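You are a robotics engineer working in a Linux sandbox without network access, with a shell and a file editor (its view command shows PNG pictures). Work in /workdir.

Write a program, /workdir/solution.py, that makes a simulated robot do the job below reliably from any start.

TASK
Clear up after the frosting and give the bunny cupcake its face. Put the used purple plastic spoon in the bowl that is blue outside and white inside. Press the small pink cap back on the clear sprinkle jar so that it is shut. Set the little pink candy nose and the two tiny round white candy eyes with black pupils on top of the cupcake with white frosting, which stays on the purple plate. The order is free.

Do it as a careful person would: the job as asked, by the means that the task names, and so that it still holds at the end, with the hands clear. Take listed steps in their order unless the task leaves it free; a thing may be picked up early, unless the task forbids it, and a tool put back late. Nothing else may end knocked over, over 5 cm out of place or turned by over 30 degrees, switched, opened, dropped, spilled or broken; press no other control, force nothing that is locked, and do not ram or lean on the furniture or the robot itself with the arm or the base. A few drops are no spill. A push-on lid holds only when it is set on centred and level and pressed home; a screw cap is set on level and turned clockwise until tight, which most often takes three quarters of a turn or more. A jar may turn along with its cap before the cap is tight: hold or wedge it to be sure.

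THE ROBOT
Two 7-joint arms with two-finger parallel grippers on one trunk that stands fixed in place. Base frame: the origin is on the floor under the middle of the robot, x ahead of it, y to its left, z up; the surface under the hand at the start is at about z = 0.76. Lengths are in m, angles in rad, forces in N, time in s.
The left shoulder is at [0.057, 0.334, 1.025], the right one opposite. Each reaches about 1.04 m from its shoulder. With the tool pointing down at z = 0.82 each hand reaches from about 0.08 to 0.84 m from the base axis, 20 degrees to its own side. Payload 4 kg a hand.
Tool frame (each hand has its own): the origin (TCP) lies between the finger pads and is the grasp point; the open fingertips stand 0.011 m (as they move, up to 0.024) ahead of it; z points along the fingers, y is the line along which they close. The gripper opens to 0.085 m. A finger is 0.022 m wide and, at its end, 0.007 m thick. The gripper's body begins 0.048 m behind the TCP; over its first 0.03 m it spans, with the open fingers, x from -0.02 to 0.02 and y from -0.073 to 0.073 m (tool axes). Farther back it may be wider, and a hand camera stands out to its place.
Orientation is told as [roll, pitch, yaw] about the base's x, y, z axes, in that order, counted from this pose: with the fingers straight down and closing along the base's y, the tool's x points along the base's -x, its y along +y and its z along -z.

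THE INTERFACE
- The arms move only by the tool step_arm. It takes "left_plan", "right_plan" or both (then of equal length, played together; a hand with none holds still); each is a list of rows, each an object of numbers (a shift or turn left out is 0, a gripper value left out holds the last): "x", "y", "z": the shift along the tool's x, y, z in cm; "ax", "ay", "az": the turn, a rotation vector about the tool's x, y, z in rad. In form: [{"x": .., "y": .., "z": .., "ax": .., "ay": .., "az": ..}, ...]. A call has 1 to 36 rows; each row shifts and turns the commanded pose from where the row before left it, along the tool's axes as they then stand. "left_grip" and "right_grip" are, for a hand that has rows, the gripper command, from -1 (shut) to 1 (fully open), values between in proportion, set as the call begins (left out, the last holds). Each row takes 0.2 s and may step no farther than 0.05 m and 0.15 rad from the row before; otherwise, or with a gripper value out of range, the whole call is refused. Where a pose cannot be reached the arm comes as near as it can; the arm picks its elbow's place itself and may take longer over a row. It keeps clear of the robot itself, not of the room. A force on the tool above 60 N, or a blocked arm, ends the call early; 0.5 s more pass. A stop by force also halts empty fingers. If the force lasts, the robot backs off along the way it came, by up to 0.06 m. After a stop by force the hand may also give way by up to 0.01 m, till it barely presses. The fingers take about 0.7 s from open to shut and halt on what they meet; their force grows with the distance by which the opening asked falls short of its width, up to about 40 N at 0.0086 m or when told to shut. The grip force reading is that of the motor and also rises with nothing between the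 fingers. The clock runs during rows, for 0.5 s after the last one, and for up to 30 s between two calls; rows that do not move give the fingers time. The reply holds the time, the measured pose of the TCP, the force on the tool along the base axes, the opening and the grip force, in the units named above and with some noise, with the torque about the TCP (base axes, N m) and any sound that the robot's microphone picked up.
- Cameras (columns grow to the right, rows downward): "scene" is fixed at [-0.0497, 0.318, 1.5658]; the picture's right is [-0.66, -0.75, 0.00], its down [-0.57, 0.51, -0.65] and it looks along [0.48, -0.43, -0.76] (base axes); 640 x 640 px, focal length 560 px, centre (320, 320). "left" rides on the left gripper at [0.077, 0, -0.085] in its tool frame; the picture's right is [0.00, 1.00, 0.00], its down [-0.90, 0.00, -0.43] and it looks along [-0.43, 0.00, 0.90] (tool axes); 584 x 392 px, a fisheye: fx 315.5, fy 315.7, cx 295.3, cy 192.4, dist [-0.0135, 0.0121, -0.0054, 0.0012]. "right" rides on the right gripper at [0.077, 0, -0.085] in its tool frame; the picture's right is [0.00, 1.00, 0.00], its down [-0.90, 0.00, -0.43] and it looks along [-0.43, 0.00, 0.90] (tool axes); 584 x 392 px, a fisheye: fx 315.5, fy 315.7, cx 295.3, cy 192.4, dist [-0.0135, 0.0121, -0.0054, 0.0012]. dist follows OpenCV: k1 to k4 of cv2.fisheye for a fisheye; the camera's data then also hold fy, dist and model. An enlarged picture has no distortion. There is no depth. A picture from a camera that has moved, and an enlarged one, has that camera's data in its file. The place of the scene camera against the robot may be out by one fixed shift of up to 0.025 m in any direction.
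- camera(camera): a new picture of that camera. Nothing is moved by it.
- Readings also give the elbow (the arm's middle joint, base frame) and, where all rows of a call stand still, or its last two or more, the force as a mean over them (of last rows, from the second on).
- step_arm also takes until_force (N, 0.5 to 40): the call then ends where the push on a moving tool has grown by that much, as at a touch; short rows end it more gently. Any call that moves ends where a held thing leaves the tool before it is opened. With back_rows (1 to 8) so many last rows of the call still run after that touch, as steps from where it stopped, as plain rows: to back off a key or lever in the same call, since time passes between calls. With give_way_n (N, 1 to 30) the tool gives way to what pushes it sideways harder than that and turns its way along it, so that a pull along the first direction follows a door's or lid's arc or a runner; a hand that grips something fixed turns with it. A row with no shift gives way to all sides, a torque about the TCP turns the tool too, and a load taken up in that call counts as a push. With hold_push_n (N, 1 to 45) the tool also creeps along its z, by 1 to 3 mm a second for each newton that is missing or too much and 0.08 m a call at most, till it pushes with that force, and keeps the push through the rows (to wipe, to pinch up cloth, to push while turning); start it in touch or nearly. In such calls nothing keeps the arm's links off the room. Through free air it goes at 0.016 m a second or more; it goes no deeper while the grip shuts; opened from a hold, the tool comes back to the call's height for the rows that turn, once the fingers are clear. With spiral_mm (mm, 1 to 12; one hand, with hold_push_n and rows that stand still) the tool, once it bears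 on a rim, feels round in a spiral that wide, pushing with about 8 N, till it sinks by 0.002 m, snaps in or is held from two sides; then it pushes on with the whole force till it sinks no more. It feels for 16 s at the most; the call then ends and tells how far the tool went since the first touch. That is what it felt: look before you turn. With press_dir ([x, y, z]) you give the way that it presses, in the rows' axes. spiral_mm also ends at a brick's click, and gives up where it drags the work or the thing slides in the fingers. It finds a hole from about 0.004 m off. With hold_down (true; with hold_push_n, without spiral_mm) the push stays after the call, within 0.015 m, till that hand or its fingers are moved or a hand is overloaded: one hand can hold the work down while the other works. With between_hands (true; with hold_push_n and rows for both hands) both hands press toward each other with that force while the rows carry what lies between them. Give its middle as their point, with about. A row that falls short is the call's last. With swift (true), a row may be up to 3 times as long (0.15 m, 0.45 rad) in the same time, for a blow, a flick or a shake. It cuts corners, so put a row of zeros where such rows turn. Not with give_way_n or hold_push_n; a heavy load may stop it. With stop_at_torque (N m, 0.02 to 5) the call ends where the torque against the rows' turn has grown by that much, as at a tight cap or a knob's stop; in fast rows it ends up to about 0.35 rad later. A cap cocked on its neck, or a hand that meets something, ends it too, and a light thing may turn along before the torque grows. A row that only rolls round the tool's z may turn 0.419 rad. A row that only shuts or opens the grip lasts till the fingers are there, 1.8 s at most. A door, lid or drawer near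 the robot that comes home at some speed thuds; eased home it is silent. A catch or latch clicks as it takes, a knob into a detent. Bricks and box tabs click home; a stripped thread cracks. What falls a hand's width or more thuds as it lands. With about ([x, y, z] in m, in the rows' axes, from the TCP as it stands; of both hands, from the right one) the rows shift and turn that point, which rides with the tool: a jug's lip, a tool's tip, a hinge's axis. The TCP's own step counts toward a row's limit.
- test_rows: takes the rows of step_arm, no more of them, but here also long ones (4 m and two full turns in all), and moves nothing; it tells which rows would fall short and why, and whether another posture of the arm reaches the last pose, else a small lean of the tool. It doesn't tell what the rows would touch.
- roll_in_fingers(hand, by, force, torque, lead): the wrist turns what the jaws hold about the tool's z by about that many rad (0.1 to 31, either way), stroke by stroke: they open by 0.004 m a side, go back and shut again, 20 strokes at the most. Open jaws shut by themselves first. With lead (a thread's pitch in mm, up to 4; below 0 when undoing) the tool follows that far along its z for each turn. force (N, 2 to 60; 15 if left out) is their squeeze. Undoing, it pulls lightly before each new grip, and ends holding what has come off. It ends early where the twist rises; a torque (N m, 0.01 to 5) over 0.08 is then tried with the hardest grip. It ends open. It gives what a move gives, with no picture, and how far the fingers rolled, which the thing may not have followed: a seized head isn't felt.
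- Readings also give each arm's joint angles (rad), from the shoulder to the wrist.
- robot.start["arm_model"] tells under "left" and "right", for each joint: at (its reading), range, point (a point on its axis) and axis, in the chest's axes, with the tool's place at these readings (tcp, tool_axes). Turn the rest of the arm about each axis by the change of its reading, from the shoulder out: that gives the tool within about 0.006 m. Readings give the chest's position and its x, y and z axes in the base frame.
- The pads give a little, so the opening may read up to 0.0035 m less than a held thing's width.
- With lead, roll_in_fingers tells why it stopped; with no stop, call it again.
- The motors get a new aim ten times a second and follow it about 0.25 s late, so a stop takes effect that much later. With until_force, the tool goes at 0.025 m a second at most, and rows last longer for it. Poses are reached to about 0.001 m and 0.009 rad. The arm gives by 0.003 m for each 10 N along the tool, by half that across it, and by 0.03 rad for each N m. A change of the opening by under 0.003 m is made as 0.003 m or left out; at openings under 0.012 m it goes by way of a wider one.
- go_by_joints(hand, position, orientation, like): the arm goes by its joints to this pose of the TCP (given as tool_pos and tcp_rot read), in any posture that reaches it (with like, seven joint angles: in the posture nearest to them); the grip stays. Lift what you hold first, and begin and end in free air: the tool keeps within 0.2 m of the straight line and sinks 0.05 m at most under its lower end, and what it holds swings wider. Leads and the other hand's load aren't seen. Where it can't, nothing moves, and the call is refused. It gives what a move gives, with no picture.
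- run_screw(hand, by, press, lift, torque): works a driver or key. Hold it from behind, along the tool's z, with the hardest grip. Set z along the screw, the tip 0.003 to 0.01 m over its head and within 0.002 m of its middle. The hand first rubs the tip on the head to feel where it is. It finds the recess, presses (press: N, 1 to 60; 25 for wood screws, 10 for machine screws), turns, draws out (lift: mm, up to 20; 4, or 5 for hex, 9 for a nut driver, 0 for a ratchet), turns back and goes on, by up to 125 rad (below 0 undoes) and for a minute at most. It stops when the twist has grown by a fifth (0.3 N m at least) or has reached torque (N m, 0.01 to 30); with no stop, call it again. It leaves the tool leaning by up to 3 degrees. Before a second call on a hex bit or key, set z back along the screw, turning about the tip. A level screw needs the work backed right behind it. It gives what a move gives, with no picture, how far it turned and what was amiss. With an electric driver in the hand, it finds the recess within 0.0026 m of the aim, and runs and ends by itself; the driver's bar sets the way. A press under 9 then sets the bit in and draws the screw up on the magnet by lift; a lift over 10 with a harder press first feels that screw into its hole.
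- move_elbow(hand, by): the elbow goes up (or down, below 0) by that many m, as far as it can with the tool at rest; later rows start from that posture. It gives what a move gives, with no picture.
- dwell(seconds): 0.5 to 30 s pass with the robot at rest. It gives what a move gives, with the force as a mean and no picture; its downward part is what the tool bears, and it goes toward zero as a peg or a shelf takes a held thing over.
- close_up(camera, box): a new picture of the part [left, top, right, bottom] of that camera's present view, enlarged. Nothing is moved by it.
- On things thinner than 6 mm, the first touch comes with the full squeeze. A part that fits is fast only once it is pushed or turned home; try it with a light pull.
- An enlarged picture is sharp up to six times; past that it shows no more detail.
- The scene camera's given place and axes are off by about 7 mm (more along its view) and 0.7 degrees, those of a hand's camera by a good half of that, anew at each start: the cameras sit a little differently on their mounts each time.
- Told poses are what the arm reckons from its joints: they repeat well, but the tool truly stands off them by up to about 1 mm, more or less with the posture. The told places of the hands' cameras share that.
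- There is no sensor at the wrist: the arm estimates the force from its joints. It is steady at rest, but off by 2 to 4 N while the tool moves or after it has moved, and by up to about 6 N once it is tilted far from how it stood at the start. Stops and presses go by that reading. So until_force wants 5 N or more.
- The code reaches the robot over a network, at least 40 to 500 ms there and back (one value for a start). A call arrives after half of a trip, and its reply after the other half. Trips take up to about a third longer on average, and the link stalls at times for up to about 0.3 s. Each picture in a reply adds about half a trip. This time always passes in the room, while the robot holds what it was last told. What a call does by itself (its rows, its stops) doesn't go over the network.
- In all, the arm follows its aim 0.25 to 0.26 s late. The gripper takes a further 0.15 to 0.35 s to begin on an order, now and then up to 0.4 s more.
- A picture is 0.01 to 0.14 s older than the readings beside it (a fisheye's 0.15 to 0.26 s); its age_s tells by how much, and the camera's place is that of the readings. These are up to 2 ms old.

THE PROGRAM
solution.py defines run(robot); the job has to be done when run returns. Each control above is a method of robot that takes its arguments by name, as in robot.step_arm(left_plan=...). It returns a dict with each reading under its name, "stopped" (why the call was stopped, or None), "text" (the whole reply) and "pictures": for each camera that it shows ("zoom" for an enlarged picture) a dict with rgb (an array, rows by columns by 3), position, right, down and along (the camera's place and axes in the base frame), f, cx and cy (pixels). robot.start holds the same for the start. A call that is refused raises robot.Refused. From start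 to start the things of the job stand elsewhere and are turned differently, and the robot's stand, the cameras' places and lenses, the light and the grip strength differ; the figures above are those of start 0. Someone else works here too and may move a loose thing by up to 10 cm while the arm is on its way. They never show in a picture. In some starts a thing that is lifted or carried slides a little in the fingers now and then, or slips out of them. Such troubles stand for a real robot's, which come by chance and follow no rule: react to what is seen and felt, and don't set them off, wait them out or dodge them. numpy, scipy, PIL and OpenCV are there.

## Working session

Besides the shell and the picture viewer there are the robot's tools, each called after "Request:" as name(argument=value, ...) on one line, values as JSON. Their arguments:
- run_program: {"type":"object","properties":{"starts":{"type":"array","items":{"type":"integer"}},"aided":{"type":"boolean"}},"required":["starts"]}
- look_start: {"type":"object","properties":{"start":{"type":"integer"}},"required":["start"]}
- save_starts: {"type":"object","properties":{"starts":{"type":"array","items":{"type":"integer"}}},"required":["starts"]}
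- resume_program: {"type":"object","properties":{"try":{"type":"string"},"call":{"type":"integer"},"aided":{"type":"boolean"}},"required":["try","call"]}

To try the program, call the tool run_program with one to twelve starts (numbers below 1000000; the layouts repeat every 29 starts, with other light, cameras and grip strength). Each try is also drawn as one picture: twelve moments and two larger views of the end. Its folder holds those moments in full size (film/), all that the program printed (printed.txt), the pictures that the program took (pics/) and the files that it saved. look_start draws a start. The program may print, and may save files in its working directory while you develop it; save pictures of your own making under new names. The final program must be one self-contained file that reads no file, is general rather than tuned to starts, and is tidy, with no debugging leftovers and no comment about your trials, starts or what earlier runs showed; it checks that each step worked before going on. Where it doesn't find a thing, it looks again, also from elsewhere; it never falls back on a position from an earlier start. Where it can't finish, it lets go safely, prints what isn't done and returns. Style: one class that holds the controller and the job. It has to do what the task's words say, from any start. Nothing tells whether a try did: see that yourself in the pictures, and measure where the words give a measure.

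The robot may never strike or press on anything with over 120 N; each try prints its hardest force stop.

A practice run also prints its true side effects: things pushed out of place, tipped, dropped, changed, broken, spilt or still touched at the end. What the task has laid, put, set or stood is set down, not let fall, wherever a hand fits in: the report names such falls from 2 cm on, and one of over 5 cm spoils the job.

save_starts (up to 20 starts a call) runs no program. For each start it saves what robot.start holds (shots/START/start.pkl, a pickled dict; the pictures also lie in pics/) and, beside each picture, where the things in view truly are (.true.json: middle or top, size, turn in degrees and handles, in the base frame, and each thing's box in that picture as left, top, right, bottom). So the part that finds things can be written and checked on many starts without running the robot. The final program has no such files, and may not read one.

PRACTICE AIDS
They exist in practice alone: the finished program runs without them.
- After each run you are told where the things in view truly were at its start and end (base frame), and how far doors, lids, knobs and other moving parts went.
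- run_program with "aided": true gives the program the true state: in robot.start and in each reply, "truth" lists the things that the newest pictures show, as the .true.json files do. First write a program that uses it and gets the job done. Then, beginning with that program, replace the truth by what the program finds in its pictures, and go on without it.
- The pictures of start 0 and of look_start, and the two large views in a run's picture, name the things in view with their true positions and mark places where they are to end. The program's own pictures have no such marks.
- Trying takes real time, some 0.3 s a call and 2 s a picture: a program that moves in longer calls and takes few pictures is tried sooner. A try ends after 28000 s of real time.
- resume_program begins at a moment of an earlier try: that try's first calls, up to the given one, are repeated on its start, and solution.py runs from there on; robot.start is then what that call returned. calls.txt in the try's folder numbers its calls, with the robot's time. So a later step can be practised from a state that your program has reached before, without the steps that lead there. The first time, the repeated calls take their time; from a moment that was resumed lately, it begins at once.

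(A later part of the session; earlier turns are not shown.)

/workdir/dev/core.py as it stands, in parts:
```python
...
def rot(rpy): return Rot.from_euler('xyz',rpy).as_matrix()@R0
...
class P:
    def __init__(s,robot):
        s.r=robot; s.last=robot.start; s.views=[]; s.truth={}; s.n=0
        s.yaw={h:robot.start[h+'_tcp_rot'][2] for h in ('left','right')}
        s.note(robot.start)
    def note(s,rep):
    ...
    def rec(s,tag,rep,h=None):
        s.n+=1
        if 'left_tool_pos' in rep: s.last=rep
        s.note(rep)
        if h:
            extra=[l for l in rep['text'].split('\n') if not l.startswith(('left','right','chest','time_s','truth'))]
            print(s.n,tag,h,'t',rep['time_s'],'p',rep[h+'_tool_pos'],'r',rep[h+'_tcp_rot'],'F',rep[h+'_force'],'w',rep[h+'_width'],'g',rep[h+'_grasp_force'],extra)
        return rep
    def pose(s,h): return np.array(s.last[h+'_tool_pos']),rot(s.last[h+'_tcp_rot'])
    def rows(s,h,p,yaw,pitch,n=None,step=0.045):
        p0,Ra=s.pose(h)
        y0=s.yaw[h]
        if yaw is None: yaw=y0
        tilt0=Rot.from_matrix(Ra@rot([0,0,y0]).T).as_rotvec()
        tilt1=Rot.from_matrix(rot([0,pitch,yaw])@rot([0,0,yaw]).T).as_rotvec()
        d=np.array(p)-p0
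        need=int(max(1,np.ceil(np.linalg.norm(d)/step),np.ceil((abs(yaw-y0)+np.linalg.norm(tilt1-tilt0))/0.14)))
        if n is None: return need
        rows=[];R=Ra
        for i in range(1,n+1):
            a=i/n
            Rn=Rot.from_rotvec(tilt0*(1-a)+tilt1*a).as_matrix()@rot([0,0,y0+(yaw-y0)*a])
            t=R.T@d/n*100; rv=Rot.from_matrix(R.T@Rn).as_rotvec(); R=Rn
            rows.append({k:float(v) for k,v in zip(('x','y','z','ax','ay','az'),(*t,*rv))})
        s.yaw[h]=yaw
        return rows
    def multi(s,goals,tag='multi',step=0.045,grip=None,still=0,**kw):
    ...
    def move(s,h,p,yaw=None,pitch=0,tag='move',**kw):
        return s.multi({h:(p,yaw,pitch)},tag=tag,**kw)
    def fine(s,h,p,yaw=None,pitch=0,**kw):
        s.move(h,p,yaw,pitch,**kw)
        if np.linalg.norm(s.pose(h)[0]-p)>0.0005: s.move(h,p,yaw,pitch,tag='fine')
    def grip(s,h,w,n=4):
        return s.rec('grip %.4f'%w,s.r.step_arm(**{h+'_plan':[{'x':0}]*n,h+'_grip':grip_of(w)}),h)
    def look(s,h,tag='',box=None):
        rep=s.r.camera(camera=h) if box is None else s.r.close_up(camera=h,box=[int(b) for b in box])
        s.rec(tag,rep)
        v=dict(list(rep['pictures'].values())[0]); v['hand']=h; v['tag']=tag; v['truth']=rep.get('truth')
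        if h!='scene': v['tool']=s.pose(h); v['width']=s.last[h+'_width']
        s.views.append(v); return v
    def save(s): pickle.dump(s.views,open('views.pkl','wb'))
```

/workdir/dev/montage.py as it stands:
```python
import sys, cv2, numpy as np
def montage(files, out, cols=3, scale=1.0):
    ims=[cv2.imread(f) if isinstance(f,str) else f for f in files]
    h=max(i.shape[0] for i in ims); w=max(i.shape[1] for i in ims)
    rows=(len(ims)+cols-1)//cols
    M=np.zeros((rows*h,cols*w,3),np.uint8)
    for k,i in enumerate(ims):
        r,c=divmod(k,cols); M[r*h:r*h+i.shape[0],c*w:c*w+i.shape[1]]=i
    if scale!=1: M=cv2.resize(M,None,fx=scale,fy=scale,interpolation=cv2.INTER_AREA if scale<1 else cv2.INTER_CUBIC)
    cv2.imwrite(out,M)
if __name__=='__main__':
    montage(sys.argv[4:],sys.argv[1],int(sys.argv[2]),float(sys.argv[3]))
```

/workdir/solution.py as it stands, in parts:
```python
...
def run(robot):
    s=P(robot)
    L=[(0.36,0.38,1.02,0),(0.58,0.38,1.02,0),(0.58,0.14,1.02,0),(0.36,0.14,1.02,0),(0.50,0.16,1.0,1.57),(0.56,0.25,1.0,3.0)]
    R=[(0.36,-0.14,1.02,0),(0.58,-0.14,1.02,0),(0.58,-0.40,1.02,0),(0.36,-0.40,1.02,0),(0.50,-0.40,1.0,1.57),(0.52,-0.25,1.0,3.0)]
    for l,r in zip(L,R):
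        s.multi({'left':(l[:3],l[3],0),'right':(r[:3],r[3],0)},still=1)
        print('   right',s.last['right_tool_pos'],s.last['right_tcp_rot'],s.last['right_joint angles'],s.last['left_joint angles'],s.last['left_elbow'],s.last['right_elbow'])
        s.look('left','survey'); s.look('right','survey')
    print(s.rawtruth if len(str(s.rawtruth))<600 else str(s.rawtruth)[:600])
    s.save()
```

```bash
cd /workdir; python3 - <<'EOF'
import re
s=open('dev/core.py').read()
s=s.replace("""        s.yaw={h:robot.start[h+'_tcp_rot'][2] for h in ('left','right')}
""","""        s.logf=open('log.txt','w')
""")
s=s.replace("""    def pose(s,h):""","""    def log(s,*a): print(*a,file=s.logf,flush=True)
    def heading(s,h):
        p,R=s.pose(h); fore=p-0.31*R[:,2]-np.array(s.last[h+'_elbow'])
        guess=np.arctan2(fore[1],fore[0])+np.pi+(-1 if h=='left' else 1)*s.last[h+'_joint angles'][6]
        yaw=np.arctan2(-R[0,1],R[1,1])
        return yaw+2*np.pi*np.round((guess-yaw)/(2*np.pi))
    def pose(s,h):""")
s=s.replace("y0=s.yaw[h]","y0=s.heading(h)").replace("        s.yaw[h]=yaw\n","")
s=s.replace("            print(s.n,tag","            s.log(s.n,tag")
s=s.replace("rep[h+'_grasp_force'],extra)","rep[h+'_grasp_force'],extra,rep['stopped'] or '')")
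open('dev/core.py','w').write(s)
import pickle
for k in range(19):
    st=pickle.load(open(f'shots/{k}/start.pkl','rb'))
    print(k,st['left_joint angles'],st['right_joint angles'],[st['arm_model'][h]['axis'][6][2] for h in ('left','right')])
EOF
cat dev/core.py - > solution.py <<'EOF'
def run(robot):
    s=P(robot); q=np.pi/2
    L=[(0.52,0.42,1.03,3*q),(0.52,0.20,1.00,3*q),(0.58,0.22,1.03,2*q),(0.52,0.28,1.03,q),(0.52,0.02,1.00,q)]
    R=[(0.52,-0.02,1.00,3*q),(0.52,-0.28,1.03,3*q),(0.55,-0.32,1.03,2*q),(0.52,-0.20,1.00,q),(0.52,-0.48,1.03,q)]
    for l,r in zip(L,R):
        s.multi({'left':(l[:3],l[3],0),'right':(r[:3],r[3],0)},still=1)
        s.log('   right',s.last['right_tool_pos'],s.last['right_tcp_rot'],s.last['right_joint angles'],s.last['left_joint angles'],s.last['left_elbow'],s.last['right_elbow'])
        s.look('left','survey'); s.look('right','survey')
    s.save()
EOF
```

```text
0 [-0.632, 0.527, -1.293, 1.429, 0.504, 1.555, 2.512] [0.225, 0.356, -0.456, 1.244, 0.154, 1.574, 2.487] [-1.0, 1.0]
1 [0.134, 0.251, -0.405, 1.299, 0.098, 1.611, 2.618] [-0.244, 0.232, -0.791, 1.375, 0.164, 1.6, 2.615] [-1.0, 1.0]
2 [0.236, 0.365, -0.421, 1.396, 0.148, 1.41, 2.484] [-0.396, 0.22, -0.901, 1.52, 0.173, 1.484, 2.632] [-1.0, 1.0]
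3 [0.218, 0.354, -0.463, 1.223, 0.155, 1.599, 2.491] [-0.876, 0.41, -1.634, 1.489, 0.41, 1.672, 2.423] [-1.0, 1.0]
4 [-0.169, 0.218, -0.67, 1.477, 0.136, 1.494, 2.641] [0.11, 0.312, -0.529, 1.265, 0.157, 1.604, 2.529] [-1.0, 1.0]
5 [-0.4, 0.297, -0.693, 1.492, 0.192, 1.419, 2.84] [0.318, 0.386, -0.386, 1.159, 0.141, 1.623, 2.471] [-1.0, 1.0]
6 [0.052, 0.333, -0.609, 1.381, 0.188, 1.485, 2.491] [-0.368, 0.243, -0.927, 1.428, 0.192, 1.566, 2.597] [-1.0, 1.0]
7 [-0.925, 0.412, -1.325, 1.592, 0.401, 1.45, 2.716] [0.098, 0.325, -0.56, 1.285, 0.171, 1.578, 2.508] [-1.0, 1.0]
8 [-0.03, 0.185, -0.475, 1.471, 0.086, 1.504, 2.698] [0.586, 0.162, -0.075, 1.358, 0.012, 1.621, 2.48] [-1.0, 1.0]
9 [-0.154, 0.227, -0.686, 1.384, 0.143, 1.578, 2.623] [-0.25, 0.326, -0.908, 1.489, 0.257, 1.452, 2.48] [-1.0, 1.0]
10 [0.15, 0.15, -0.225, 1.475, 0.033, 1.522, 2.768] [-0.403, 0.52, -1.037, 1.431, 0.447, 1.44, 2.51] [-1.0, 1.0]
11 [0.524, 0.478, -0.237, 0.915, 0.11, 1.759, 2.429] [2.145, -0.667, 1.429, 1.662, 0.663, 1.59, 2.407] [-1.0, 1.0]
12 [0.225, 0.354, -0.421, 1.395, 0.145, 1.422, 2.498] [-0.6, 0.354, -1.312, 1.463, 0.34, 1.583, 2.45] [-1.0, 1.0]
13 [0.105, 0.291, -0.489, 1.381, 0.136, 1.503, 2.557] [-0.593, 0.363, -1.278, 1.571, 0.347, 1.47, 2.44] [-1.0, 1.0]
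14 [2.297, -0.777, 1.302, 1.513, 0.766, 1.799, 2.262] [0.653, 0.194, -0.03, 1.335, 0.005, 1.613, 2.461] [-1.0, 1.0]
15 [-0.068, 0.229, -0.562, 1.546, 0.122, 1.401, 2.639] [-0.126, 0.286, -0.721, 1.484, 0.188, 1.442, 2.545] [-1.0, 1.0]
16 [-0.321, 0.393, -0.763, 1.445, 0.272, 1.41, 2.695] [0.599, 0.178, -0.08, 1.356, 0.014, 1.609, 2.466] [-1.0, 1.0]
17 [-0.18, 0.318, -0.501, 1.408, 0.152, 1.454, 2.824] [0.159, 0.365, -0.538, 1.325, 0.183, 1.501, 2.463] [-1.0, 1.0]
18 [-0.382, 0.351, -1.091, 1.464, 0.311, 1.511, 2.438] [-0.707, 0.318, -1.333, 1.546, 0.311, 1.52, 2.51] [-1.0, 1.0]
```

Request:
run_program(starts=[29,3,12], aided=true)

```text
start 29: the program ran to its end; ended at 18 s after 15 calls; force stops 0; side effects: none; picture: runs/005_start29/film.png
truly, at the start (base frame, m): plastic spoon middle [0.295, -0.181, 0.766], turned 63.0 degrees; cereal bowl middle [0.518, -0.15, 0.794], turned 90.0 degrees; sprinkle jar middle [0.346, 0.171, 0.812], turned -173.0 degrees; candy nose middle [0.575, 0.167, 0.762], turned 112.0 degrees; frosted cupcake middle [0.355, 0.019, 0.789]; candy eye middle [0.474, 0.249, 0.762], turned -170.0 degrees; candy eye middle [0.541, 0.056, 0.762], turned -127.0 degrees; golden syrup bottle flip lid middle [0.57, 0.5, 0.931], turned to -0.0 degrees (shut 0.0, open 150.0); golden syrup bottle middle [0.57, 0.5, 0.843], turned 110.0 degrees; sugar bunny ear middle [0.395, -0.039, 0.765], turned 114.0 degrees; sugar bunny ear middle [0.407, -0.012, 0.765], turned 98.0 degrees; plastic plate middle [0.353, 0.0, 0.77], turned 93.0 degrees; liquorice whisker middle [0.331, -0.043, 0.764], turned 150.0 degrees; plastic spoon middle [0.413, 0.475, 0.766], turned -174.0 degrees; liquorice whisker middle [0.319, -0.018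, 0.764], turned 120.0 degrees; jar cap middle [0.38, 0.24, 0.765], turned 90.0 degrees
truly, at the end (base frame, m): plastic spoon middle [0.295, -0.181, 0.766], turned 63.0 degrees; cereal bowl middle [0.518, -0.15, 0.794], turned 90.0 degrees; sprinkle jar middle [0.346, 0.171, 0.812], turned -173.0 degrees; candy nose middle [0.575, 0.167, 0.762], turned 112.0 degrees; frosted cupcake middle [0.355, 0.019, 0.789]; candy eye middle [0.474, 0.249, 0.762], turned -170.0 degrees; candy eye middle [0.541, 0.056, 0.762], turned -127.0 degrees; turntable platter middle [0.615, -0.43, 0.823], turned to 0.0 degrees (shut 0.0, open 360.0); sugar bunny ear middle [0.407, -0.012, 0.765], turned 98.0 degrees; sugar bunny ear middle [0.395, -0.039, 0.765], turned 114.0 degrees; cake turntable middle [0.615, -0.43, 0.786], turned 90.0 degrees; plastic plate middle [0.353, 0.0, 0.77], turned 93.0 degrees; liquorice whisker middle [0.331, -0.043, 0.764], turned 150.0 degrees; liquorice whisker middle [0.319, -0.018, 0.764], turned 120.0 degrees; sponge middle [0.738, 0.045, 0.776]; liquorice whisker middle [0.298, 0.006, 0.764], turned 90.0 degrees
truly, parts that move: golden syrup bottle flip lid turns from 0 (shut) to 150 (open) degrees: -0 at the start, -0 to -0 on the way, -0 at the end; turntable platter turns from 0 (shut) to 360 (open) degrees: 0 at the start, 0 to 0 on the way, 0 at the end

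start 3: the program ran to its end; ended at 19 s after 15 calls; force stops 0; side effects: none; picture: runs/005_start3/film.png
truly, at the start (base frame, m): plastic spoon middle [0.466, -0.508, 0.766], turned -103.0 degrees; cereal bowl middle [0.565, -0.293, 0.794], turned 90.0 degrees; sprinkle jar middle [0.356, 0.061, 0.812], turned 21.0 degrees; candy nose middle [0.724, -0.061, 0.762], turned -2.0 degrees; frosted cupcake middle [0.402, -0.124, 0.789]; candy eye middle [0.526, -0.157, 0.762], turned 99.0 degrees; jar cap middle [0.48, 0.14, 0.765], turned 90.0 degrees; liquorice whisker middle [0.378, -0.186, 0.764], turned 150.0 degrees; sugar bunny ear middle [0.442, -0.182, 0.765], turned 114.0 degrees; liquorice whisker middle [0.366, -0.161, 0.764], turned 120.0 degrees; plastic plate middle [0.4, -0.143, 0.77], turned 93.0 degrees; sugar bunny ear middle [0.454, -0.155, 0.765], turned 98.0 degrees; golden syrup bottle flip lid middle [0.67, 0.4, 0.931], turned to -0.0 degrees (shut 0.0, open 150.0); plastic spoon middle [0.46, 0.332, 0.766], turned -174.0 degrees
truly, at the end (base frame, m): plastic spoon middle [0.466, -0.508, 0.766], turned -103.0 degrees; cereal bowl middle [0.565, -0.293, 0.794], turned 90.0 degrees; sprinkle jar middle [0.356, 0.061, 0.812], turned 21.0 degrees; candy nose middle [0.724, -0.061, 0.762], turned -2.0 degrees; frosted cupcake middle [0.402, -0.124, 0.789]; candy eye middle [0.526, -0.157, 0.762], turned 99.0 degrees; jar cap middle [0.48, 0.14, 0.765], turned 90.0 degrees; turntable platter middle [0.715, -0.53, 0.823], turned to 0.0 degrees (shut 0.0, open 360.0); sugar bunny ear middle [0.454, -0.155, 0.765], turned 98.0 degrees; plastic plate middle [0.4, -0.143, 0.77], turned 93.0 degrees; sugar bunny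 ear middle [0.442, -0.182, 0.765], turned 114.0 degrees; liquorice whisker middle [0.345, -0.137, 0.764], turned 90.0 degrees; liquorice whisker middle [0.366, -0.161, 0.764], turned 120.0 degrees; liquorice whisker middle [0.378, -0.186, 0.764], turned 150.0 degrees; sponge middle [0.785, -0.098, 0.776]; sugar bunny ear middle [0.748, -0.321, 0.765], turned -100.0 degrees
truly, parts that move: golden syrup bottle flip lid turns from 0 (shut) to 150 (open) degrees: -0 at the start, -0 to -0 on the way, -0 at the end; turntable platter turns from 0 (shut) to 360 (open) degrees: 0 at the start, 0 to 0 on the way, 0 at the end

start 12: the program ran to its end; ended at 26 s after 15 calls; force stops 0; side effects: none; picture: runs/005_start12/film.png
truly, at the start (base frame, m): plastic spoon middle [0.437, -0.433, 0.766], turned -29.0 degrees; cereal bowl middle [0.381, -0.28, 0.794], turned -179.0 degrees; sprinkle jar middle [0.766, 0.168, 0.812], turned -121.0 degrees; candy nose middle [0.562, -0.085, 0.762], turned 59.0 degrees; frosted cupcake middle [0.352, -0.075, 0.789]; candy eye middle [0.477, -0.196, 0.762], turned 143.0 degrees; jar cap middle [0.43, 0.19, 0.765], turned 90.0 degrees; sugar bunny ear middle [0.392, -0.133, 0.765], turned 114.0 degrees; sugar bunny ear middle [0.404, -0.106, 0.765], turned 98.0 degrees; liquorice whisker middle [0.328, -0.137, 0.764], turned 150.0 degrees; plastic plate middle [0.35, -0.094, 0.77], turned 93.0 degrees; liquorice whisker middle [0.316, -0.112, 0.764], turned 120.0 degrees; liquorice whisker middle [0.295, -0.088, 0.764], turned 90.0 degrees; golden syrup bottle flip lid middle [0.62, 0.45, 0.931], turned to -0.0 degrees (shut 0.0, open 150.0); plastic spoon middle [0.41, 0.381, 0.766], turned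 -174.0 degrees; sponge middle [0.735, -0.049, 0.776]
truly, at the end (base frame, m): plastic spoon middle [0.437, -0.433, 0.766], turned -29.0 degrees; cereal bowl middle [0.381, -0.28, 0.794], turned -179.0 degrees; sprinkle jar middle [0.766, 0.168, 0.812], turned -121.0 degrees; candy nose middle [0.562, -0.085, 0.762], turned 59.0 degrees; frosted cupcake middle [0.352, -0.075, 0.789]; candy eye middle [0.477, -0.196, 0.762], turned 143.0 degrees; candy eye middle [0.483, 0.031, 0.762], turned 174.0 degrees; turntable platter middle [0.665, -0.48, 0.823], turned to 0.0 degrees (shut 0.0, open 360.0); sugar bunny ear middle [0.404, -0.106, 0.765], turned 98.0 degrees; cake turntable middle [0.665, -0.48, 0.786], turned 90.0 degrees; jar cap middle [0.43, 0.19, 0.765], turned 90.0 degrees; sugar bunny ear middle [0.392, -0.133, 0.765], turned 114.0 degrees; plastic plate middle [0.35, -0.094, 0.77], turned 93.0 degrees; sponge middle [0.735, -0.049, 0.776]; liquorice whisker middle [0.316, -0.112, 0.764], turned 120.0 degrees; liquorice whisker middle [0.328, -0.137, 0.764], turned 150.0 degrees
truly, parts that move: golden syrup bottle flip lid turns from 0 (shut) to 150 (open) degrees: -0 at the start, -0 to -0 on the way, -0 at the end; turntable platter turns from 0 (shut) to 360 (open) degrees: 0 at the start, 0 to 0 on the way, 0 at the end
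```

```bash
cd /workdir; cat runs/005_*/log.txt; python3 dev/montage.py tmp/m1.png 3 1 runs/005_start3/pics/0{0[1-9],1[0-9],2[0-9]}_{left,right}.png 2>&1 | tail -1; python3 - <<'EOF'
import glob,sys
sys.path.insert(0,'dev')
from montage import montage
f=sorted(glob.glob('runs/005_start3/pics/*_left.png'))[1:]+sorted(glob.glob('runs/005_start3/pics/*_right.png'))[1:]
montage(f,'tmp/m1.png',3)
EOF
```

```text
1 multi left t 7.7 p [0.5203, 0.4199, 1.0317] r [0.003, -0.002, -1.565] F [0.5, -1.5, -2.6] w 0.0853 g 0.0 [] 
   right [0.5199, -0.0209, 0.9992] [0.0, -0.002, -1.569] [0.284, 0.707, -0.644, 1.115, 0.405, 1.442, 0.712] [0.19, 0.426, 0.597, 1.422, -0.243, 1.365, -1.161] [0.2351, 0.3029, 1.406] [0.3209, -0.2611, 1.347]
4 multi left t 11.4 p [0.5181, 0.1996, 0.9993] r [-0.006, 0.002, -1.574] F [0.8, -1.7, -3.0] w 0.0853 g 0.1 [] 
   right [0.5193, -0.28, 1.03] [0.002, 0.001, -1.578] [-0.34, 0.471, -0.705, 1.417, 0.304, 1.363, 1.192] [0.602, 0.463, 0.511, 1.459, -0.229, 1.286, -1.637] [0.22, 0.2271, 1.3999] [0.2341, -0.3991, 1.402]
7 multi left t 16.1 p [0.5805, 0.2203, 1.0308] r [-0.001, 0.002, -3.142] F [0.5, 0.5, -2.0] w 0.0853 g 0.2 [] 
   right [0.5507, -0.3198, 1.0297] [-0.002, -0.002, -3.138] [-0.19, 0.478, -0.34, 1.316, 0.155, 1.375, -0.141] [0.288, 0.55, 0.15, 1.161, -0.077, 1.435, -0.15] [0.2732, 0.273, 1.3829] [0.2469, -0.3719, 1.3989]
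10 multi left t 20.8 p [0.52, 0.2799, 1.0289] r [-0.005, 0.0, 1.571] F [0.2, -2.2, -2.7] w 0.0853 g 0.1 [] 
   right [0.5202, -0.1998, 0.9995] [-0.002, 0.002, 1.569] [0.269, 0.44, -0.007, 1.443, 0.005, 1.258, -1.85] [-0.005, 0.389, -0.164, 1.433, 0.065, 1.319, 1.408] [0.2189, 0.3361, 1.4151] [0.2339, -0.2881, 1.4061]
13 multi left t 24.7 p [0.5189, 0.0204, 1.0004] r [0.007, -0.003, 1.571] F [-0.3, -2.4, -4.4] w 0.0853 g 0.0 [] 
   right [0.5197, -0.4802, 1.03] [-0.002, 0.0, 1.571] [-0.267, 0.431, 0.082, 1.358, -0.035, 1.354, -1.223] [0.482, 0.639, -0.216, 1.117, 0.129, 1.405, 0.892] [0.284, 0.219, 1.363] [0.2279, -0.3821, 1.407]
1 multi left t 3.2 p [0.52, 0.4203, 1.0303] r [-0.004, 0.002, -1.569] F [-0.9, 0.6, -1.6] w 0.085 g 0.0 [] 
   right [0.52, -0.0197, 0.9991] [-0.004, 0.002, -1.565] [0.593, 0.625, 0.005, 1.129, -0.005, 1.389, 0.988] [0.267, 0.452, 0.728, 1.422, -0.298, 1.382, -1.107] [0.2431, 0.287, 1.4011] [0.267, -0.197, 1.3661]
4 multi left t 5.8 p [0.5199, 0.1993, 1.0004] r [0.0, 0.0, -1.572] F [-0.1, 1.2, -1.7] w 0.085 g 0.1 [] 
   right [0.5178, -0.2807, 1.0307] [0.007, 0.002, -1.573] [0.154, 0.372, 0.073, 1.445, -0.028, 1.318, 1.489] [0.709, 0.487, 0.686, 1.461, -0.312, 1.304, -1.566] [0.217, 0.2049, 1.3949] [0.2121, -0.3119, 1.4171]
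7 multi left t 9.7 p [0.5803, 0.2202, 1.0306] r [0.002, 0.004, 3.142] F [-1.3, 0.5, -1.9] w 0.085 g 0.1 [] 
   right [0.5505, -0.32, 1.0297] [0.0, 0.0, 3.14] [0.281, 0.463, 0.428, 1.34, -0.188, 1.379, 0.14] [0.367, 0.553, 0.298, 1.171, -0.157, 1.436, -0.089] [0.27, 0.2563, 1.3821] [0.2441, -0.283, 1.4]
10 multi left t 13.5 p [0.5191, 0.2805, 1.0311] r [-0.002, 0.004, 1.571] F [0.9, 0.3, 0.2] w 0.085 g 0.0 [] 
   right [0.52, -0.2005, 0.9997] [0.002, 0.002, 1.567] [0.75, 0.506, 0.764, 1.463, -0.351, 1.316, -1.534] [0.089, 0.38, -0.021, 1.431, 0.005, 1.328, 1.461] [0.2162, 0.3212, 1.415] [0.217, -0.194, 1.391]
13 multi left t 17.1 p [0.5201, 0.0199, 0.9994] r [0.005, -0.004, 1.572] F [-0.5, 1.3, -2.0] w 0.085 g 0.0 [] 
   right [0.5209, -0.4786, 1.0303] [0.002, 0.002, 1.569] [0.175, 0.504, 0.806, 1.372, -0.358, 1.415, -0.948] [0.559, 0.632, -0.063, 1.119, 0.037, 1.398, 0.953] [0.273, 0.203, 1.365] [0.266, -0.3011, 1.391]
1 multi left t 7.6 p [0.52, 0.4201, 1.0293] r [-0.002, -0.002, -1.571] F [-1.7, -0.4, -0.4] w 0.0851 g 0.1 [] 
   right [0.5204, -0.0193, 0.9985] [-0.003, 0.002, -1.569] [0.244, 0.737, -0.747, 1.108, 0.473, 1.461, 0.668] [0.15, 0.422, 0.532, 1.422, -0.215, 1.358, -1.182] [0.2339, 0.31, 1.407] [0.333, -0.269, 1.3402]
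4 multi left t 9.8 p [0.5196, 0.1989, 0.9992] r [-0.002, 0.0, -1.573] F [-2.4, -0.1, 0.4] w 0.0851 g 0.0 [] 
   right [0.5188, -0.2804, 1.0306] [0.0, 0.0, -1.571] [-0.412, 0.508, -0.845, 1.412, 0.379, 1.388, 1.134] [0.565, 0.456, 0.449, 1.456, -0.201, 1.278, -1.667] [0.222, 0.2352, 1.4009] [0.241, -0.4171, 1.3951]
7 multi left t 13.2 p [0.5799, 0.2209, 1.0308] r [-0.007, 0.004, -3.14] F [-1.1, 0.5, -0.9] w 0.0851 g 0.1 [] 
   right [0.5497, -0.3199, 1.0309] [0.0, 0.003, 3.14] [-0.251, 0.485, -0.447, 1.319, 0.208, 1.377, -0.19] [0.262, 0.546, 0.098, 1.164, -0.044, 1.429, -0.173] [0.273, 0.279, 1.3839] [0.2462, -0.384, 1.3979]
10 multi left t 16.6 p [0.5206, 0.2798, 1.0294] r [-0.004, 0.004, 1.574] F [-1.7, -0.9, 0.5] w 0.0851 g 0.0 [] 
   right [0.52, -0.1997, 0.9993] [0.0, 0.003, 1.568] [0.192, 0.447, -0.129, 1.44, 0.063, 1.26, -1.902] [-0.061, 0.398, -0.248, 1.426, 0.096, 1.325, 1.377] [0.2208, 0.3459, 1.4132] [0.2389, -0.3012, 1.405]
13 multi left t 19.1 p [0.5181, 0.0195, 0.9998] r [0.0, 0.002, 1.569] F [-0.4, 0.7, 0.0] w 0.0851 g 0.0 [] 
   right [0.5203, -0.4806, 1.0293] [-0.002, 0.0, 1.569] [-0.319, 0.435, -0.002, 1.353, 0.0, 1.353, -1.253] [0.461, 0.637, -0.26, 1.131, 0.154, 1.391, 0.873] [0.285, 0.2241, 1.3639] [0.226, -0.3912, 1.4069]
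AttributeError: 'NoneType' object has no attribute 'shape'
```

View /workdir/tmp/m1.png

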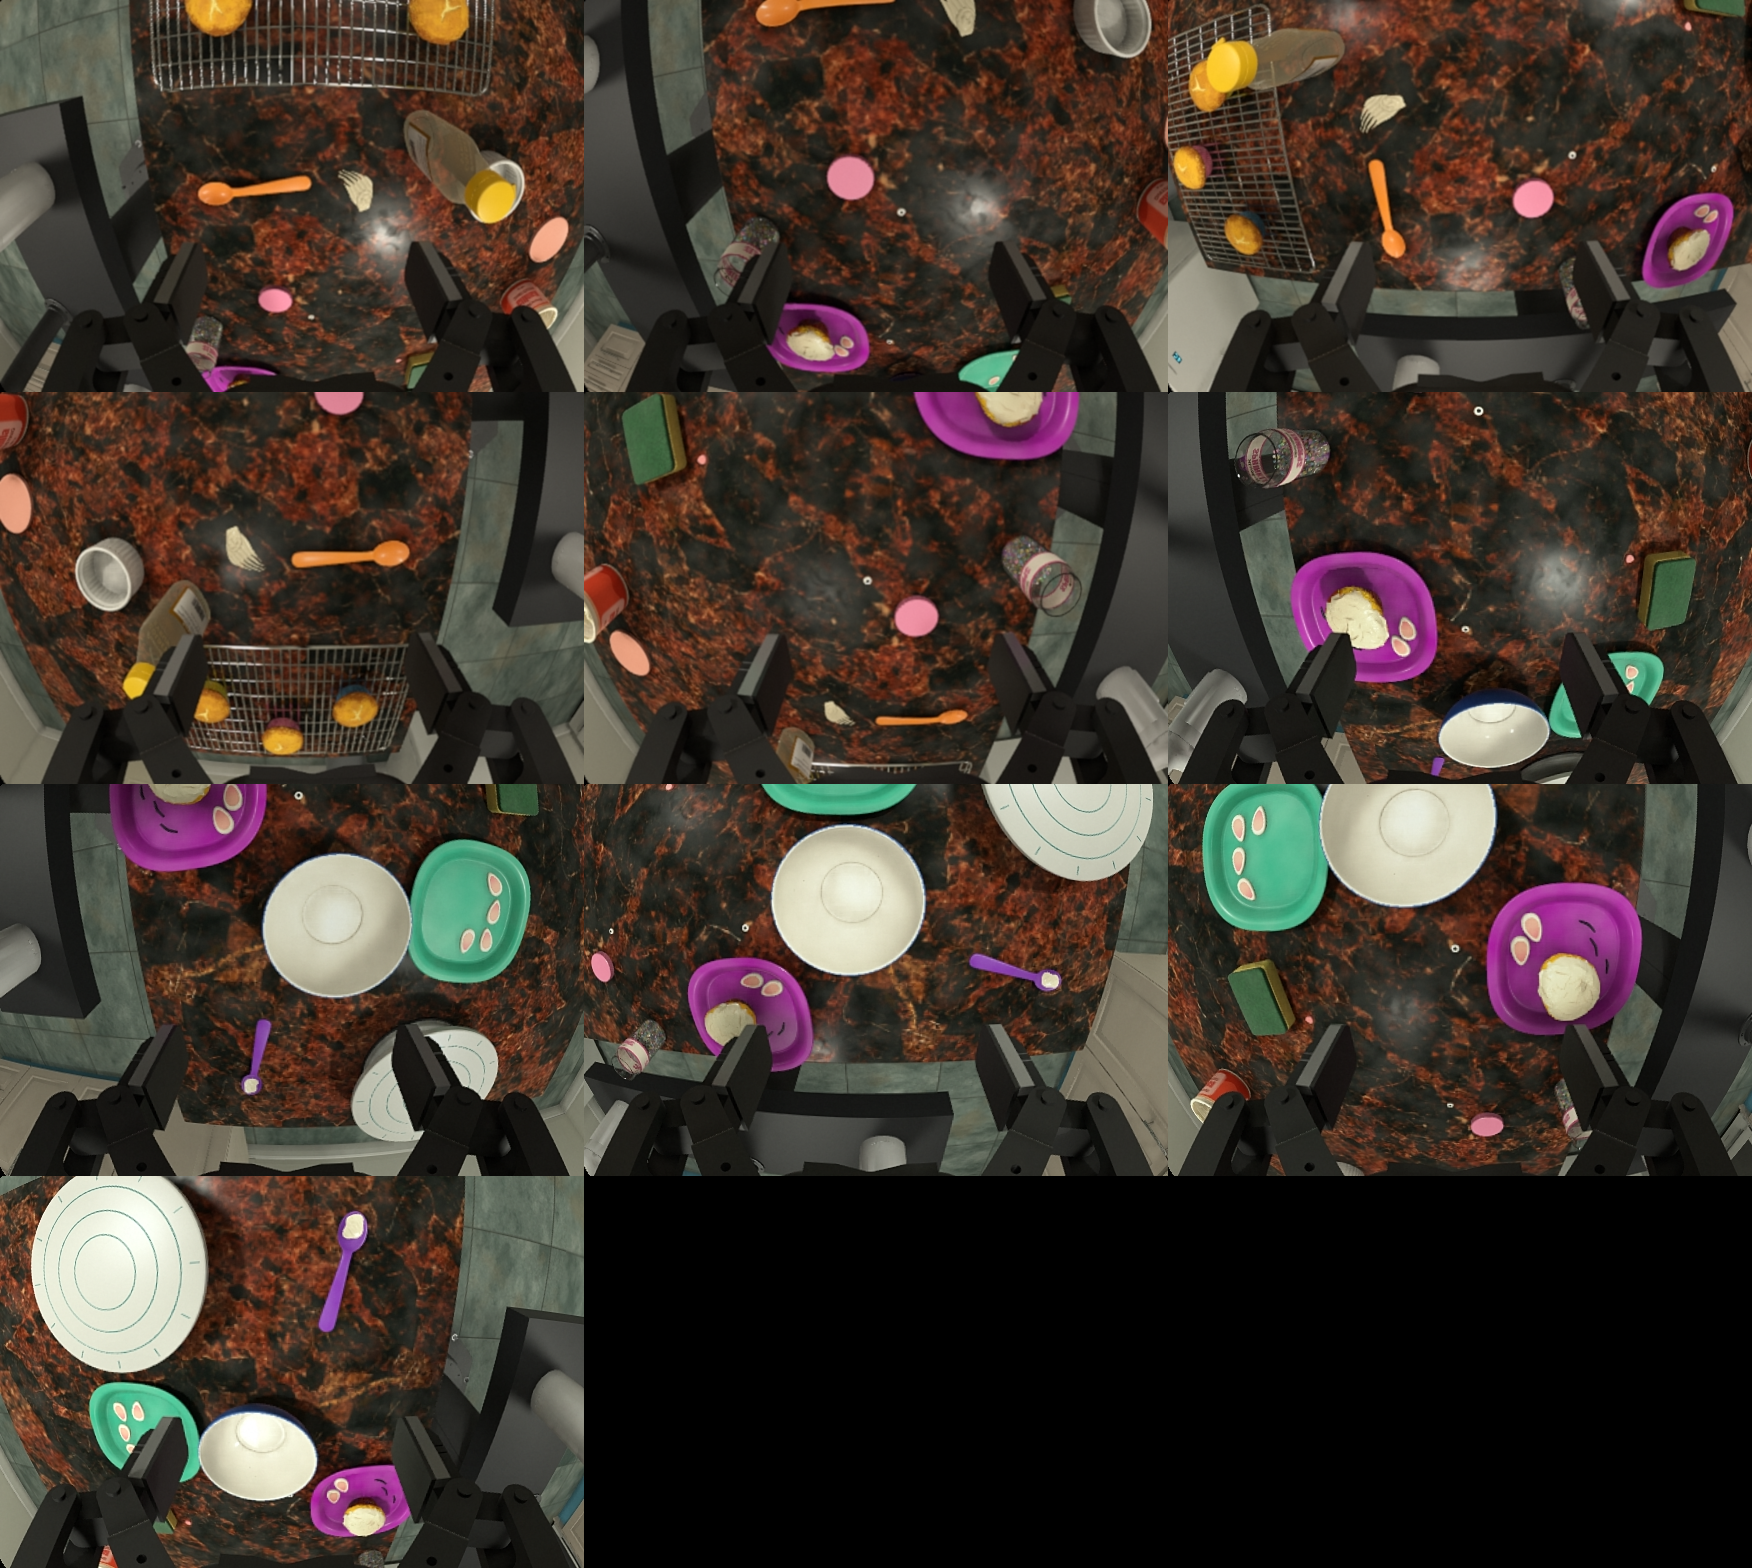

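```bash
cd /workdir; cat dev/core.py - > solution.py <<'EOF'
def run(robot):
    s=P(robot); q=np.pi/2
    c=robot.start['pictures']['scene']
    s.move('left',(0.4,0.45,1.1),1.0)
    s.move('left',(0.4,0.35,1.1),1.57)
    p=np.array([0.5,-0.15,1.02])
    d=p+[0,0,0.07]-c['position']; u=c['cx']+c['f']*(d@c['right'])/(d@c['along']); v=c['cy']+c['f']*(d@c['down'])/(d@c['along'])
    az=np.arctan2(d[1],d[0])
    for yaw,w in ((az+q,0.025),(az+2*q,0.025),(az+2*q,0.07)):
        s.move('right',p,yaw,grip=w,still=4)
        V=s.look('scene','grip',box=[u-130,max(0,v-130),u+130,max(0,v-130)+260]); V['tool']=s.pose('right')
    s.save()
EOF
```

```text
(no output)
```

Request:
run_program(starts=[12])

```text
start 12: the program ran to its end; ended at 20 s after 8 calls; force stops 0; side effects: none; picture: runs/006_start12/film.png
truly, at the start (base frame, m): plastic spoon middle [0.437, -0.433, 0.766], turned -29.0 degrees; cereal bowl middle [0.381, -0.28, 0.794], turned -179.0 degrees; sprinkle jar middle [0.766, 0.168, 0.812], turned -121.0 degrees; candy nose middle [0.562, -0.085, 0.762], turned 59.0 degrees; frosted cupcake middle [0.352, -0.075, 0.789]; candy eye middle [0.477, -0.196, 0.762], turned 143.0 degrees; jar cap middle [0.43, 0.19, 0.765], turned 90.0 degrees; sugar bunny ear middle [0.392, -0.133, 0.765], turned 114.0 degrees; sugar bunny ear middle [0.404, -0.106, 0.765], turned 98.0 degrees; liquorice whisker middle [0.328, -0.137, 0.764], turned 150.0 degrees; plastic plate middle [0.35, -0.094, 0.77], turned 93.0 degrees; liquorice whisker middle [0.316, -0.112, 0.764], turned 120.0 degrees; liquorice whisker middle [0.295, -0.088, 0.764], turned 90.0 degrees; golden syrup bottle flip lid middle [0.62, 0.45, 0.931], turned to -0.0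 degrees (shut 0.0, open 150.0); plastic spoon middle [0.41, 0.381, 0.766], turned -174.0 degrees; sponge middle [0.735, -0.049, 0.776]
truly, at the end (base frame, m): plastic spoon middle [0.437, -0.433, 0.766], turned -29.0 degrees; cereal bowl middle [0.381, -0.28, 0.794], turned -179.0 degrees; sprinkle jar middle [0.766, 0.168, 0.812], turned -121.0 degrees; candy nose middle [0.562, -0.085, 0.762], turned 59.0 degrees; frosted cupcake middle [0.352, -0.075, 0.789]; candy eye middle [0.477, -0.196, 0.762], turned 143.0 degrees; candy eye middle [0.483, 0.031, 0.762], turned 174.0 degrees; sugar bunny ear middle [0.404, -0.106, 0.765], turned 98.0 degrees; sugar bunny ear middle [0.392, -0.133, 0.765], turned 114.0 degrees; golden syrup bottle flip lid middle [0.62, 0.45, 0.931], turned to -0.0 degrees (shut 0.0, open 150.0); plastic plate middle [0.35, -0.094, 0.77], turned 93.0 degrees; liquorice whisker middle [0.328, -0.137, 0.764], turned 150.0 degrees; liquorice whisker middle [0.316, -0.112, 0.764], turned 120.0 degrees; plastic plate middle [0.695, -0.234, 0.77], turned 86.0 degrees; liquorice whisker middle [0.295, -0.088, 0.764], turned 90.0 degrees; plastic spoon middle [0.41, 0.381, 0.766], turned -174.0 degrees
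truly, parts that move: golden syrup bottle flip lid turns from 0 (shut) to 150 (open) degrees: -0 at the start, -0 to -0 on the way, -0 at the end
```

```bash
cd /workdir; cat > dev/geo.py <<'EOF'
import numpy as np, cv2
def project(v,P):
    d=np.asarray(P)-v['position']; x=d@v['right']; y=d@v['down']; z=d@v['along']
    if 'dist' in v:
        r=np.hypot(x,y)+1e-12; th=np.arctan2(r,z); k=v['dist']; t2=th*th
        td=th*(1+t2*(k[0]+t2*(k[1]+t2*(k[2]+t2*k[3]))))
        return np.stack([v['cx']+v['f']*td*x/r, v['cy']+v['fy']*td*y/r],-1)
    return np.stack([v['cx']+v['f']*x/z, v['cy']+v['f']*y/z],-1)
def sample(v,P):
    uv=project(v,P).astype(np.float32)
    return cv2.remap(v['rgb'],uv[...,0],uv[...,1],cv2.INTER_LINEAR)
EOF
python3 - <<'EOF'
import pickle,glob,sys,numpy as np,cv2
sys.path.insert(0,'dev')
from geo import *; from montage import montage
V=pickle.load(open(sorted(glob.glob('runs/*_start12/views.pkl'))[-1],'rb'))
ims=[]
for v,ax in zip(V,(0,1,1)):
    p,R=v['tool']
    a=np.arange(-0.13,0.13,0.0004); z=np.arange(-0.22,0.04,0.0004)
    A,Z=np.meshgrid(a,z)
    im=sample(v,p+A[...,None]*R[:,ax]+Z[...,None]*R[:,2])[...,::-1].copy()
    im=(255*(im/255.)**0.55).astype(np.uint8)
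    for t in np.arange(-0.12,0.13,0.02):
        c=int((t+0.13)/0.0004); cv2.line(im,(c,0),(c,650),(0,255,255) if abs(t)<1e-6 else (0,160,0),1); cv2.putText(im,'%d'%round(t*1000),(c,12),0,0.4,(0,0,255))
    for t in np.arange(-0.2,0.04,0.02):
        r=int((t+0.22)/0.0004); cv2.line(im,(0,r),(650,r),(0,255,255) if abs(t)<1e-6 else (0,160,0),1); cv2.putText(im,'%d'%round(t*1000),(0,r),0,0.4,(0,0,255))
    ims.append(im)
montage(ims,'tmp/m1.png',3)
EOF
```

```text
(no output)
```

View /workdir/tmp/m1.png

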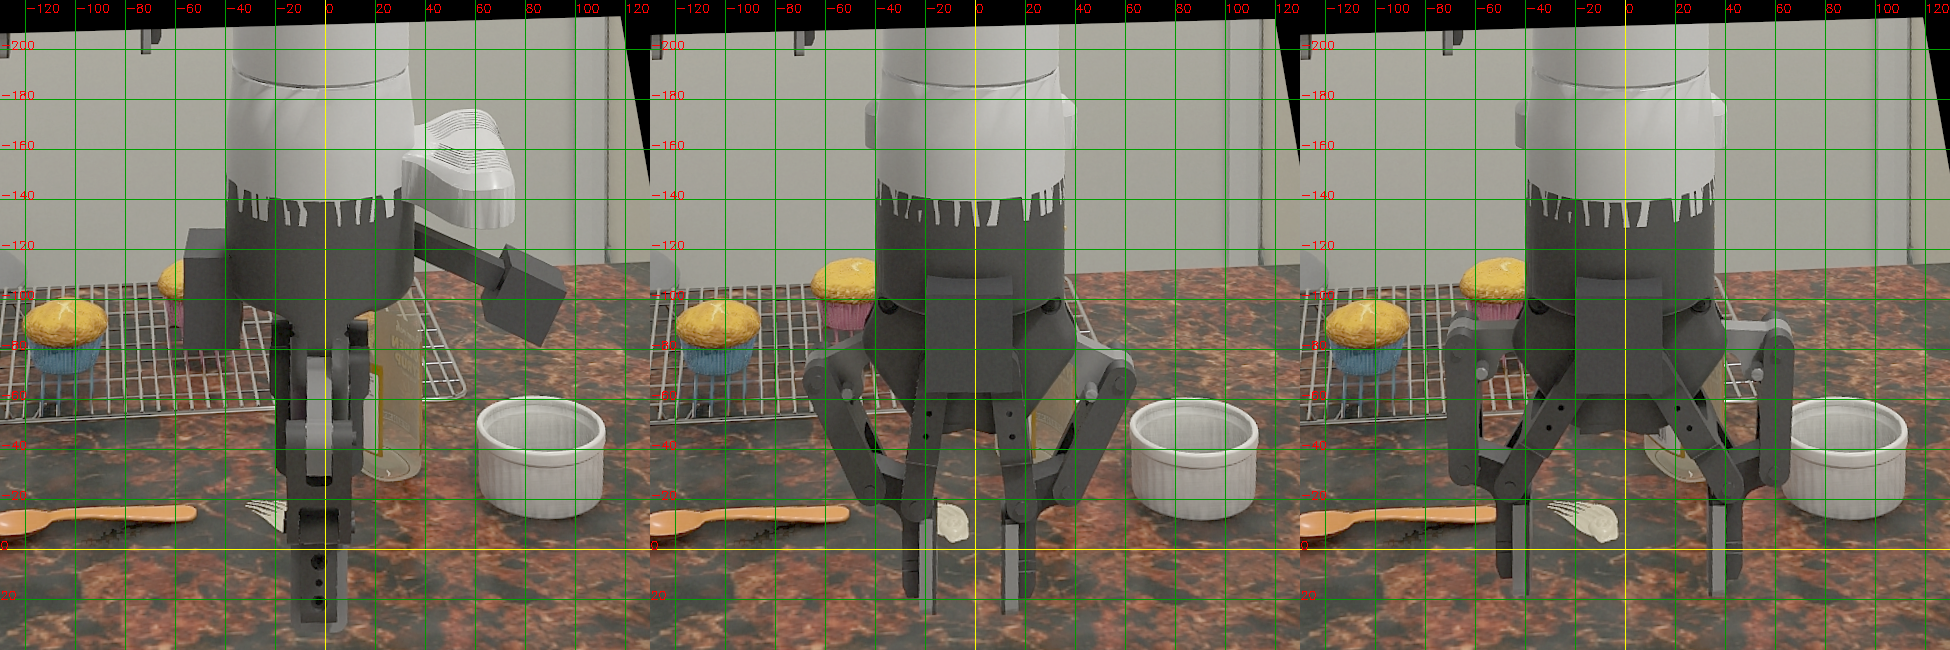

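```bash
cd /workdir; cat > dev/aided1.py <<'EOF'
def tip(w): return float(np.interp(w,[0,0.021,0.04,0.054,0.07,0.085],[0.0239,0.0243,0.0228,0.0203,0.0165,0.0114]))
def things(s,name): return [t for t in s.rawtruth if t['name']==name]
def near(s,name,p): 
    c=things(s,name)
    return min(c,key=lambda t:np.linalg.norm(np.array(t['centre'][:2])-p[:2])) if c else None
def show(s,tag,*names):
    for n in names:
        for t in things(s,n): s.log('   TRUTH',tag,{k:v for k,v in t.items() if k not in('box','corners')})
def down(s,h,z,f=5,step=0.001,tag='touch',**kw):
    p,_=s.pose(h); n=int(np.ceil((p[2]-z)/step))
    R=s.pose(h)[1]; d=R.T@np.array([0,0,-step*100])
    for i in range(0,n,36):
        rep=s.rec(tag,s.r.step_arm(**{h+'_plan':[dict(x=float(d[0]),y=float(d[1]),z=float(d[2]))]*min(36,n-i)},until_force=f,**kw),h)
        if rep['stopped']: return True
    return False
def up(s,h,dz,step=0.02,tag='up'):
    R=s.pose(h)[1]; n=int(np.ceil(abs(dz)/step)); d=R.T@np.array([0,0,dz/n*100])
    return s.rec(tag,s.r.step_arm(**{h+'_plan':[dict(x=float(d[0]),y=float(d[1]),z=float(d[2]))]*n}),h)
def run(robot):
    s=P(robot); q=np.pi/2
    s.multi({'left':((0.5,0.2,1.03),2*q,0),'right':((0.45,-0.35,1.03),2*q,0)})
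    T=list(robot.start['truth'])
    s.look('left'); T+=s.rawtruth; s.look('right'); T+=s.rawtruth
    s.rawtruth=T
    cap=np.array(things(s,'jar cap')[0]['centre']); jar=np.array(things(s,'sprinkle jar')[0]['centre'])
    cake=np.array(things(s,'frosted cupcake')[0]['centre']); bowl=np.array(things(s,'cereal bowl')[0]['centre'])
    spoon=min(things(s,'plastic spoon'),key=lambda t:t['centre'][1])
    cand=[('candy nose',np.array(things(s,'candy nose')[0]['centre']))]
    for t in things(s,'candy eye'):
        if all(np.linalg.norm(c-t['centre'])>0.005 for _,c in cand): cand.append(('candy eye',np.array(t['centre'])))
    h='left'
    Y=np.arctan2(*(jar-cap)[[1,0]])%np.pi
    if Y<0.7: Y+=np.pi
    if np.linalg.norm((jar-cap)[:2])<0.13: Y=np.arctan2(*(jar-cap)[[1,0]])%(2*np.pi)
    s.move(h,(cap[0],cap[1],0.92),Y,grip=0.068)
    s.look(h,'cap'); show(s,'pre','jar cap'); cap=np.array(things(s,'jar cap')[0]['centre'])
    s.fine(h,(cap[0],cap[1],0.76+tip(0.068)+0.008),Y)
    s.look(h,'cap')
    down(s,h,0.77); z0=s.pose(h)[0][2]
    up(s,h,tip(0.054)-tip(0.068)+0.001)
    s.grip(h,0.050,5); s.look(h,'cap held'); show(s,'held','jar cap')
    s.move(h,(cap[0],cap[1],0.92),Y); s.look(h,'cap lifted'); show(s,'lifted','jar cap')
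    s.fine(h,(jar[0],jar[1],0.91),Y); s.look(h,'over jar'); s.look(h,'over jar',box=[175,130,415,370]); show(s,'over','jar cap','sprinkle jar')
    c=np.array(things(s,'jar cap')[0]['centre']); jar=np.array(things(s,'sprinkle jar')[0]['centre']); p=s.pose(h)[0]
    s.fine(h,(p[0]+jar[0]-c[0],p[1]+jar[1]-c[1],0.89),Y)
    down(s,h,0.865,f=6); s.look(h,'on jar'); show(s,'on','jar cap','sprinkle jar')
    down(s,h,0.865,f=25); s.look(h,'on jar'); show(s,'pressed','jar cap','sprinkle jar')
    s.grip(h,0.068); up(s,h,0.03); s.grip(h,0.02,5);s.look(h,'on jar'); show(s,'let go','jar cap','sprinkle jar')
    down(s,h,0.88,f=6); down(s,h,0.86,f=40); up(s,h,0.03)
    s.look(h,'on jar');s.look(h,'on jar',box=[175,100,415,340]); show(s,'pressed 2','jar cap','sprinkle jar')
    s.move(h,(*s.pose(h)[0][:2],0.96))
    goals=[(0.022,0),(0.006,-0.016),(0.006,0.016)]
    for (name,c),g in zip(cand,goals):
        Y=2*q
        s.move(h,(c[0],c[1],0.93),Y,grip=0.024)
        s.look(h,name); t=near(s,name,c); c=np.array(t['centre']); s.log(t)
        if 'nose' in name: Y=2*q+((np.radians(t['yaw'])+q)%(2*q)-q)
        s.fine(h,(c[0],c[1],0.79),Y)
        down(s,h,0.775); s.look(h,name+' open',box=[235,180,355,300])
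        s.grip(h,0.006,5); s.look(h,name+' shut',box=[235,180,355,300]); show(s,'held',name)
        s.move(h,(c[0],c[1],0.91),Y); s.look(h,name+' up',box=[235,180,355,300]); show(s,'up',name)
        s.move(h,(cake[0]+g[0],cake[1]+g[1],0.91),2*q)
        s.fine(h,(cake[0]+g[0],cake[1]+g[1],0.812+0.0243+0.002),2*q,step=0.02); s.look(h,name+' over',box=[195,140,395,340]); show(s,'over',name,'frosted cupcake')
        s.grip(h,0.016,5); show(s,'rel',name); up(s,h,0.05);  s.look(h,name+' after',box=[195,100,395,300]); show(s,'after',name,'frosted cupcake')
        s.move(h,(*s.pose(h)[0][:2],0.93))
    s.move(h,(0.45,0.35,1.03))
    h='right'
    c=np.array(spoon['centre']); a=np.radians(spoon['yaw']); az=np.arctan2(c[1]+0.33,c[0]-0.06)
    Y=az+q+(a-az-q)%np.pi; head=np.cos(Y-a)
    s.move(h,(c[0],c[1],0.93),Y,grip=0.035); s.look(h,'spoon'); show(s,'pre','plastic spoon')
    s.fine(h,(c[0],c[1],0.79),Y); down(s,h,0.775); up(s,h,0.001); s.grip(h,0.003,5); s.look(h,'spoon'); show(s,'held','plastic spoon')
    s.move(h,(c[0],c[1],0.92),Y); s.look(h,'spoon'); show(s,'up','plastic spoon')
    d=np.array([np.cos(a),np.sin(a),0]); pitch=0.42*np.sign(head)
    R=rot([0,pitch,Y]); grasp=np.array([bowl[0],bowl[1],0.88])-0.018*d
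    s.move(h,grasp-0.02*R[:,2],Y,pitch); s.look(h,'spoon'); show(s,'over','plastic spoon')
    s.move(h,grasp-0.02*R[:,2]-[0,0,0.045],Y,pitch)
    down(s,h,0.805,step=0.002); s.look(h,'spoon'); show(s,'down','plastic spoon','cereal bowl')
    s.grip(h,0.03,5); up(s,h,0.1); s.look(h,'spoon'); show(s,'after','plastic spoon','cereal bowl')
    s.save()
EOF
cat dev/core.py dev/aided1.py > solution.py
```

```text
(no output)
```

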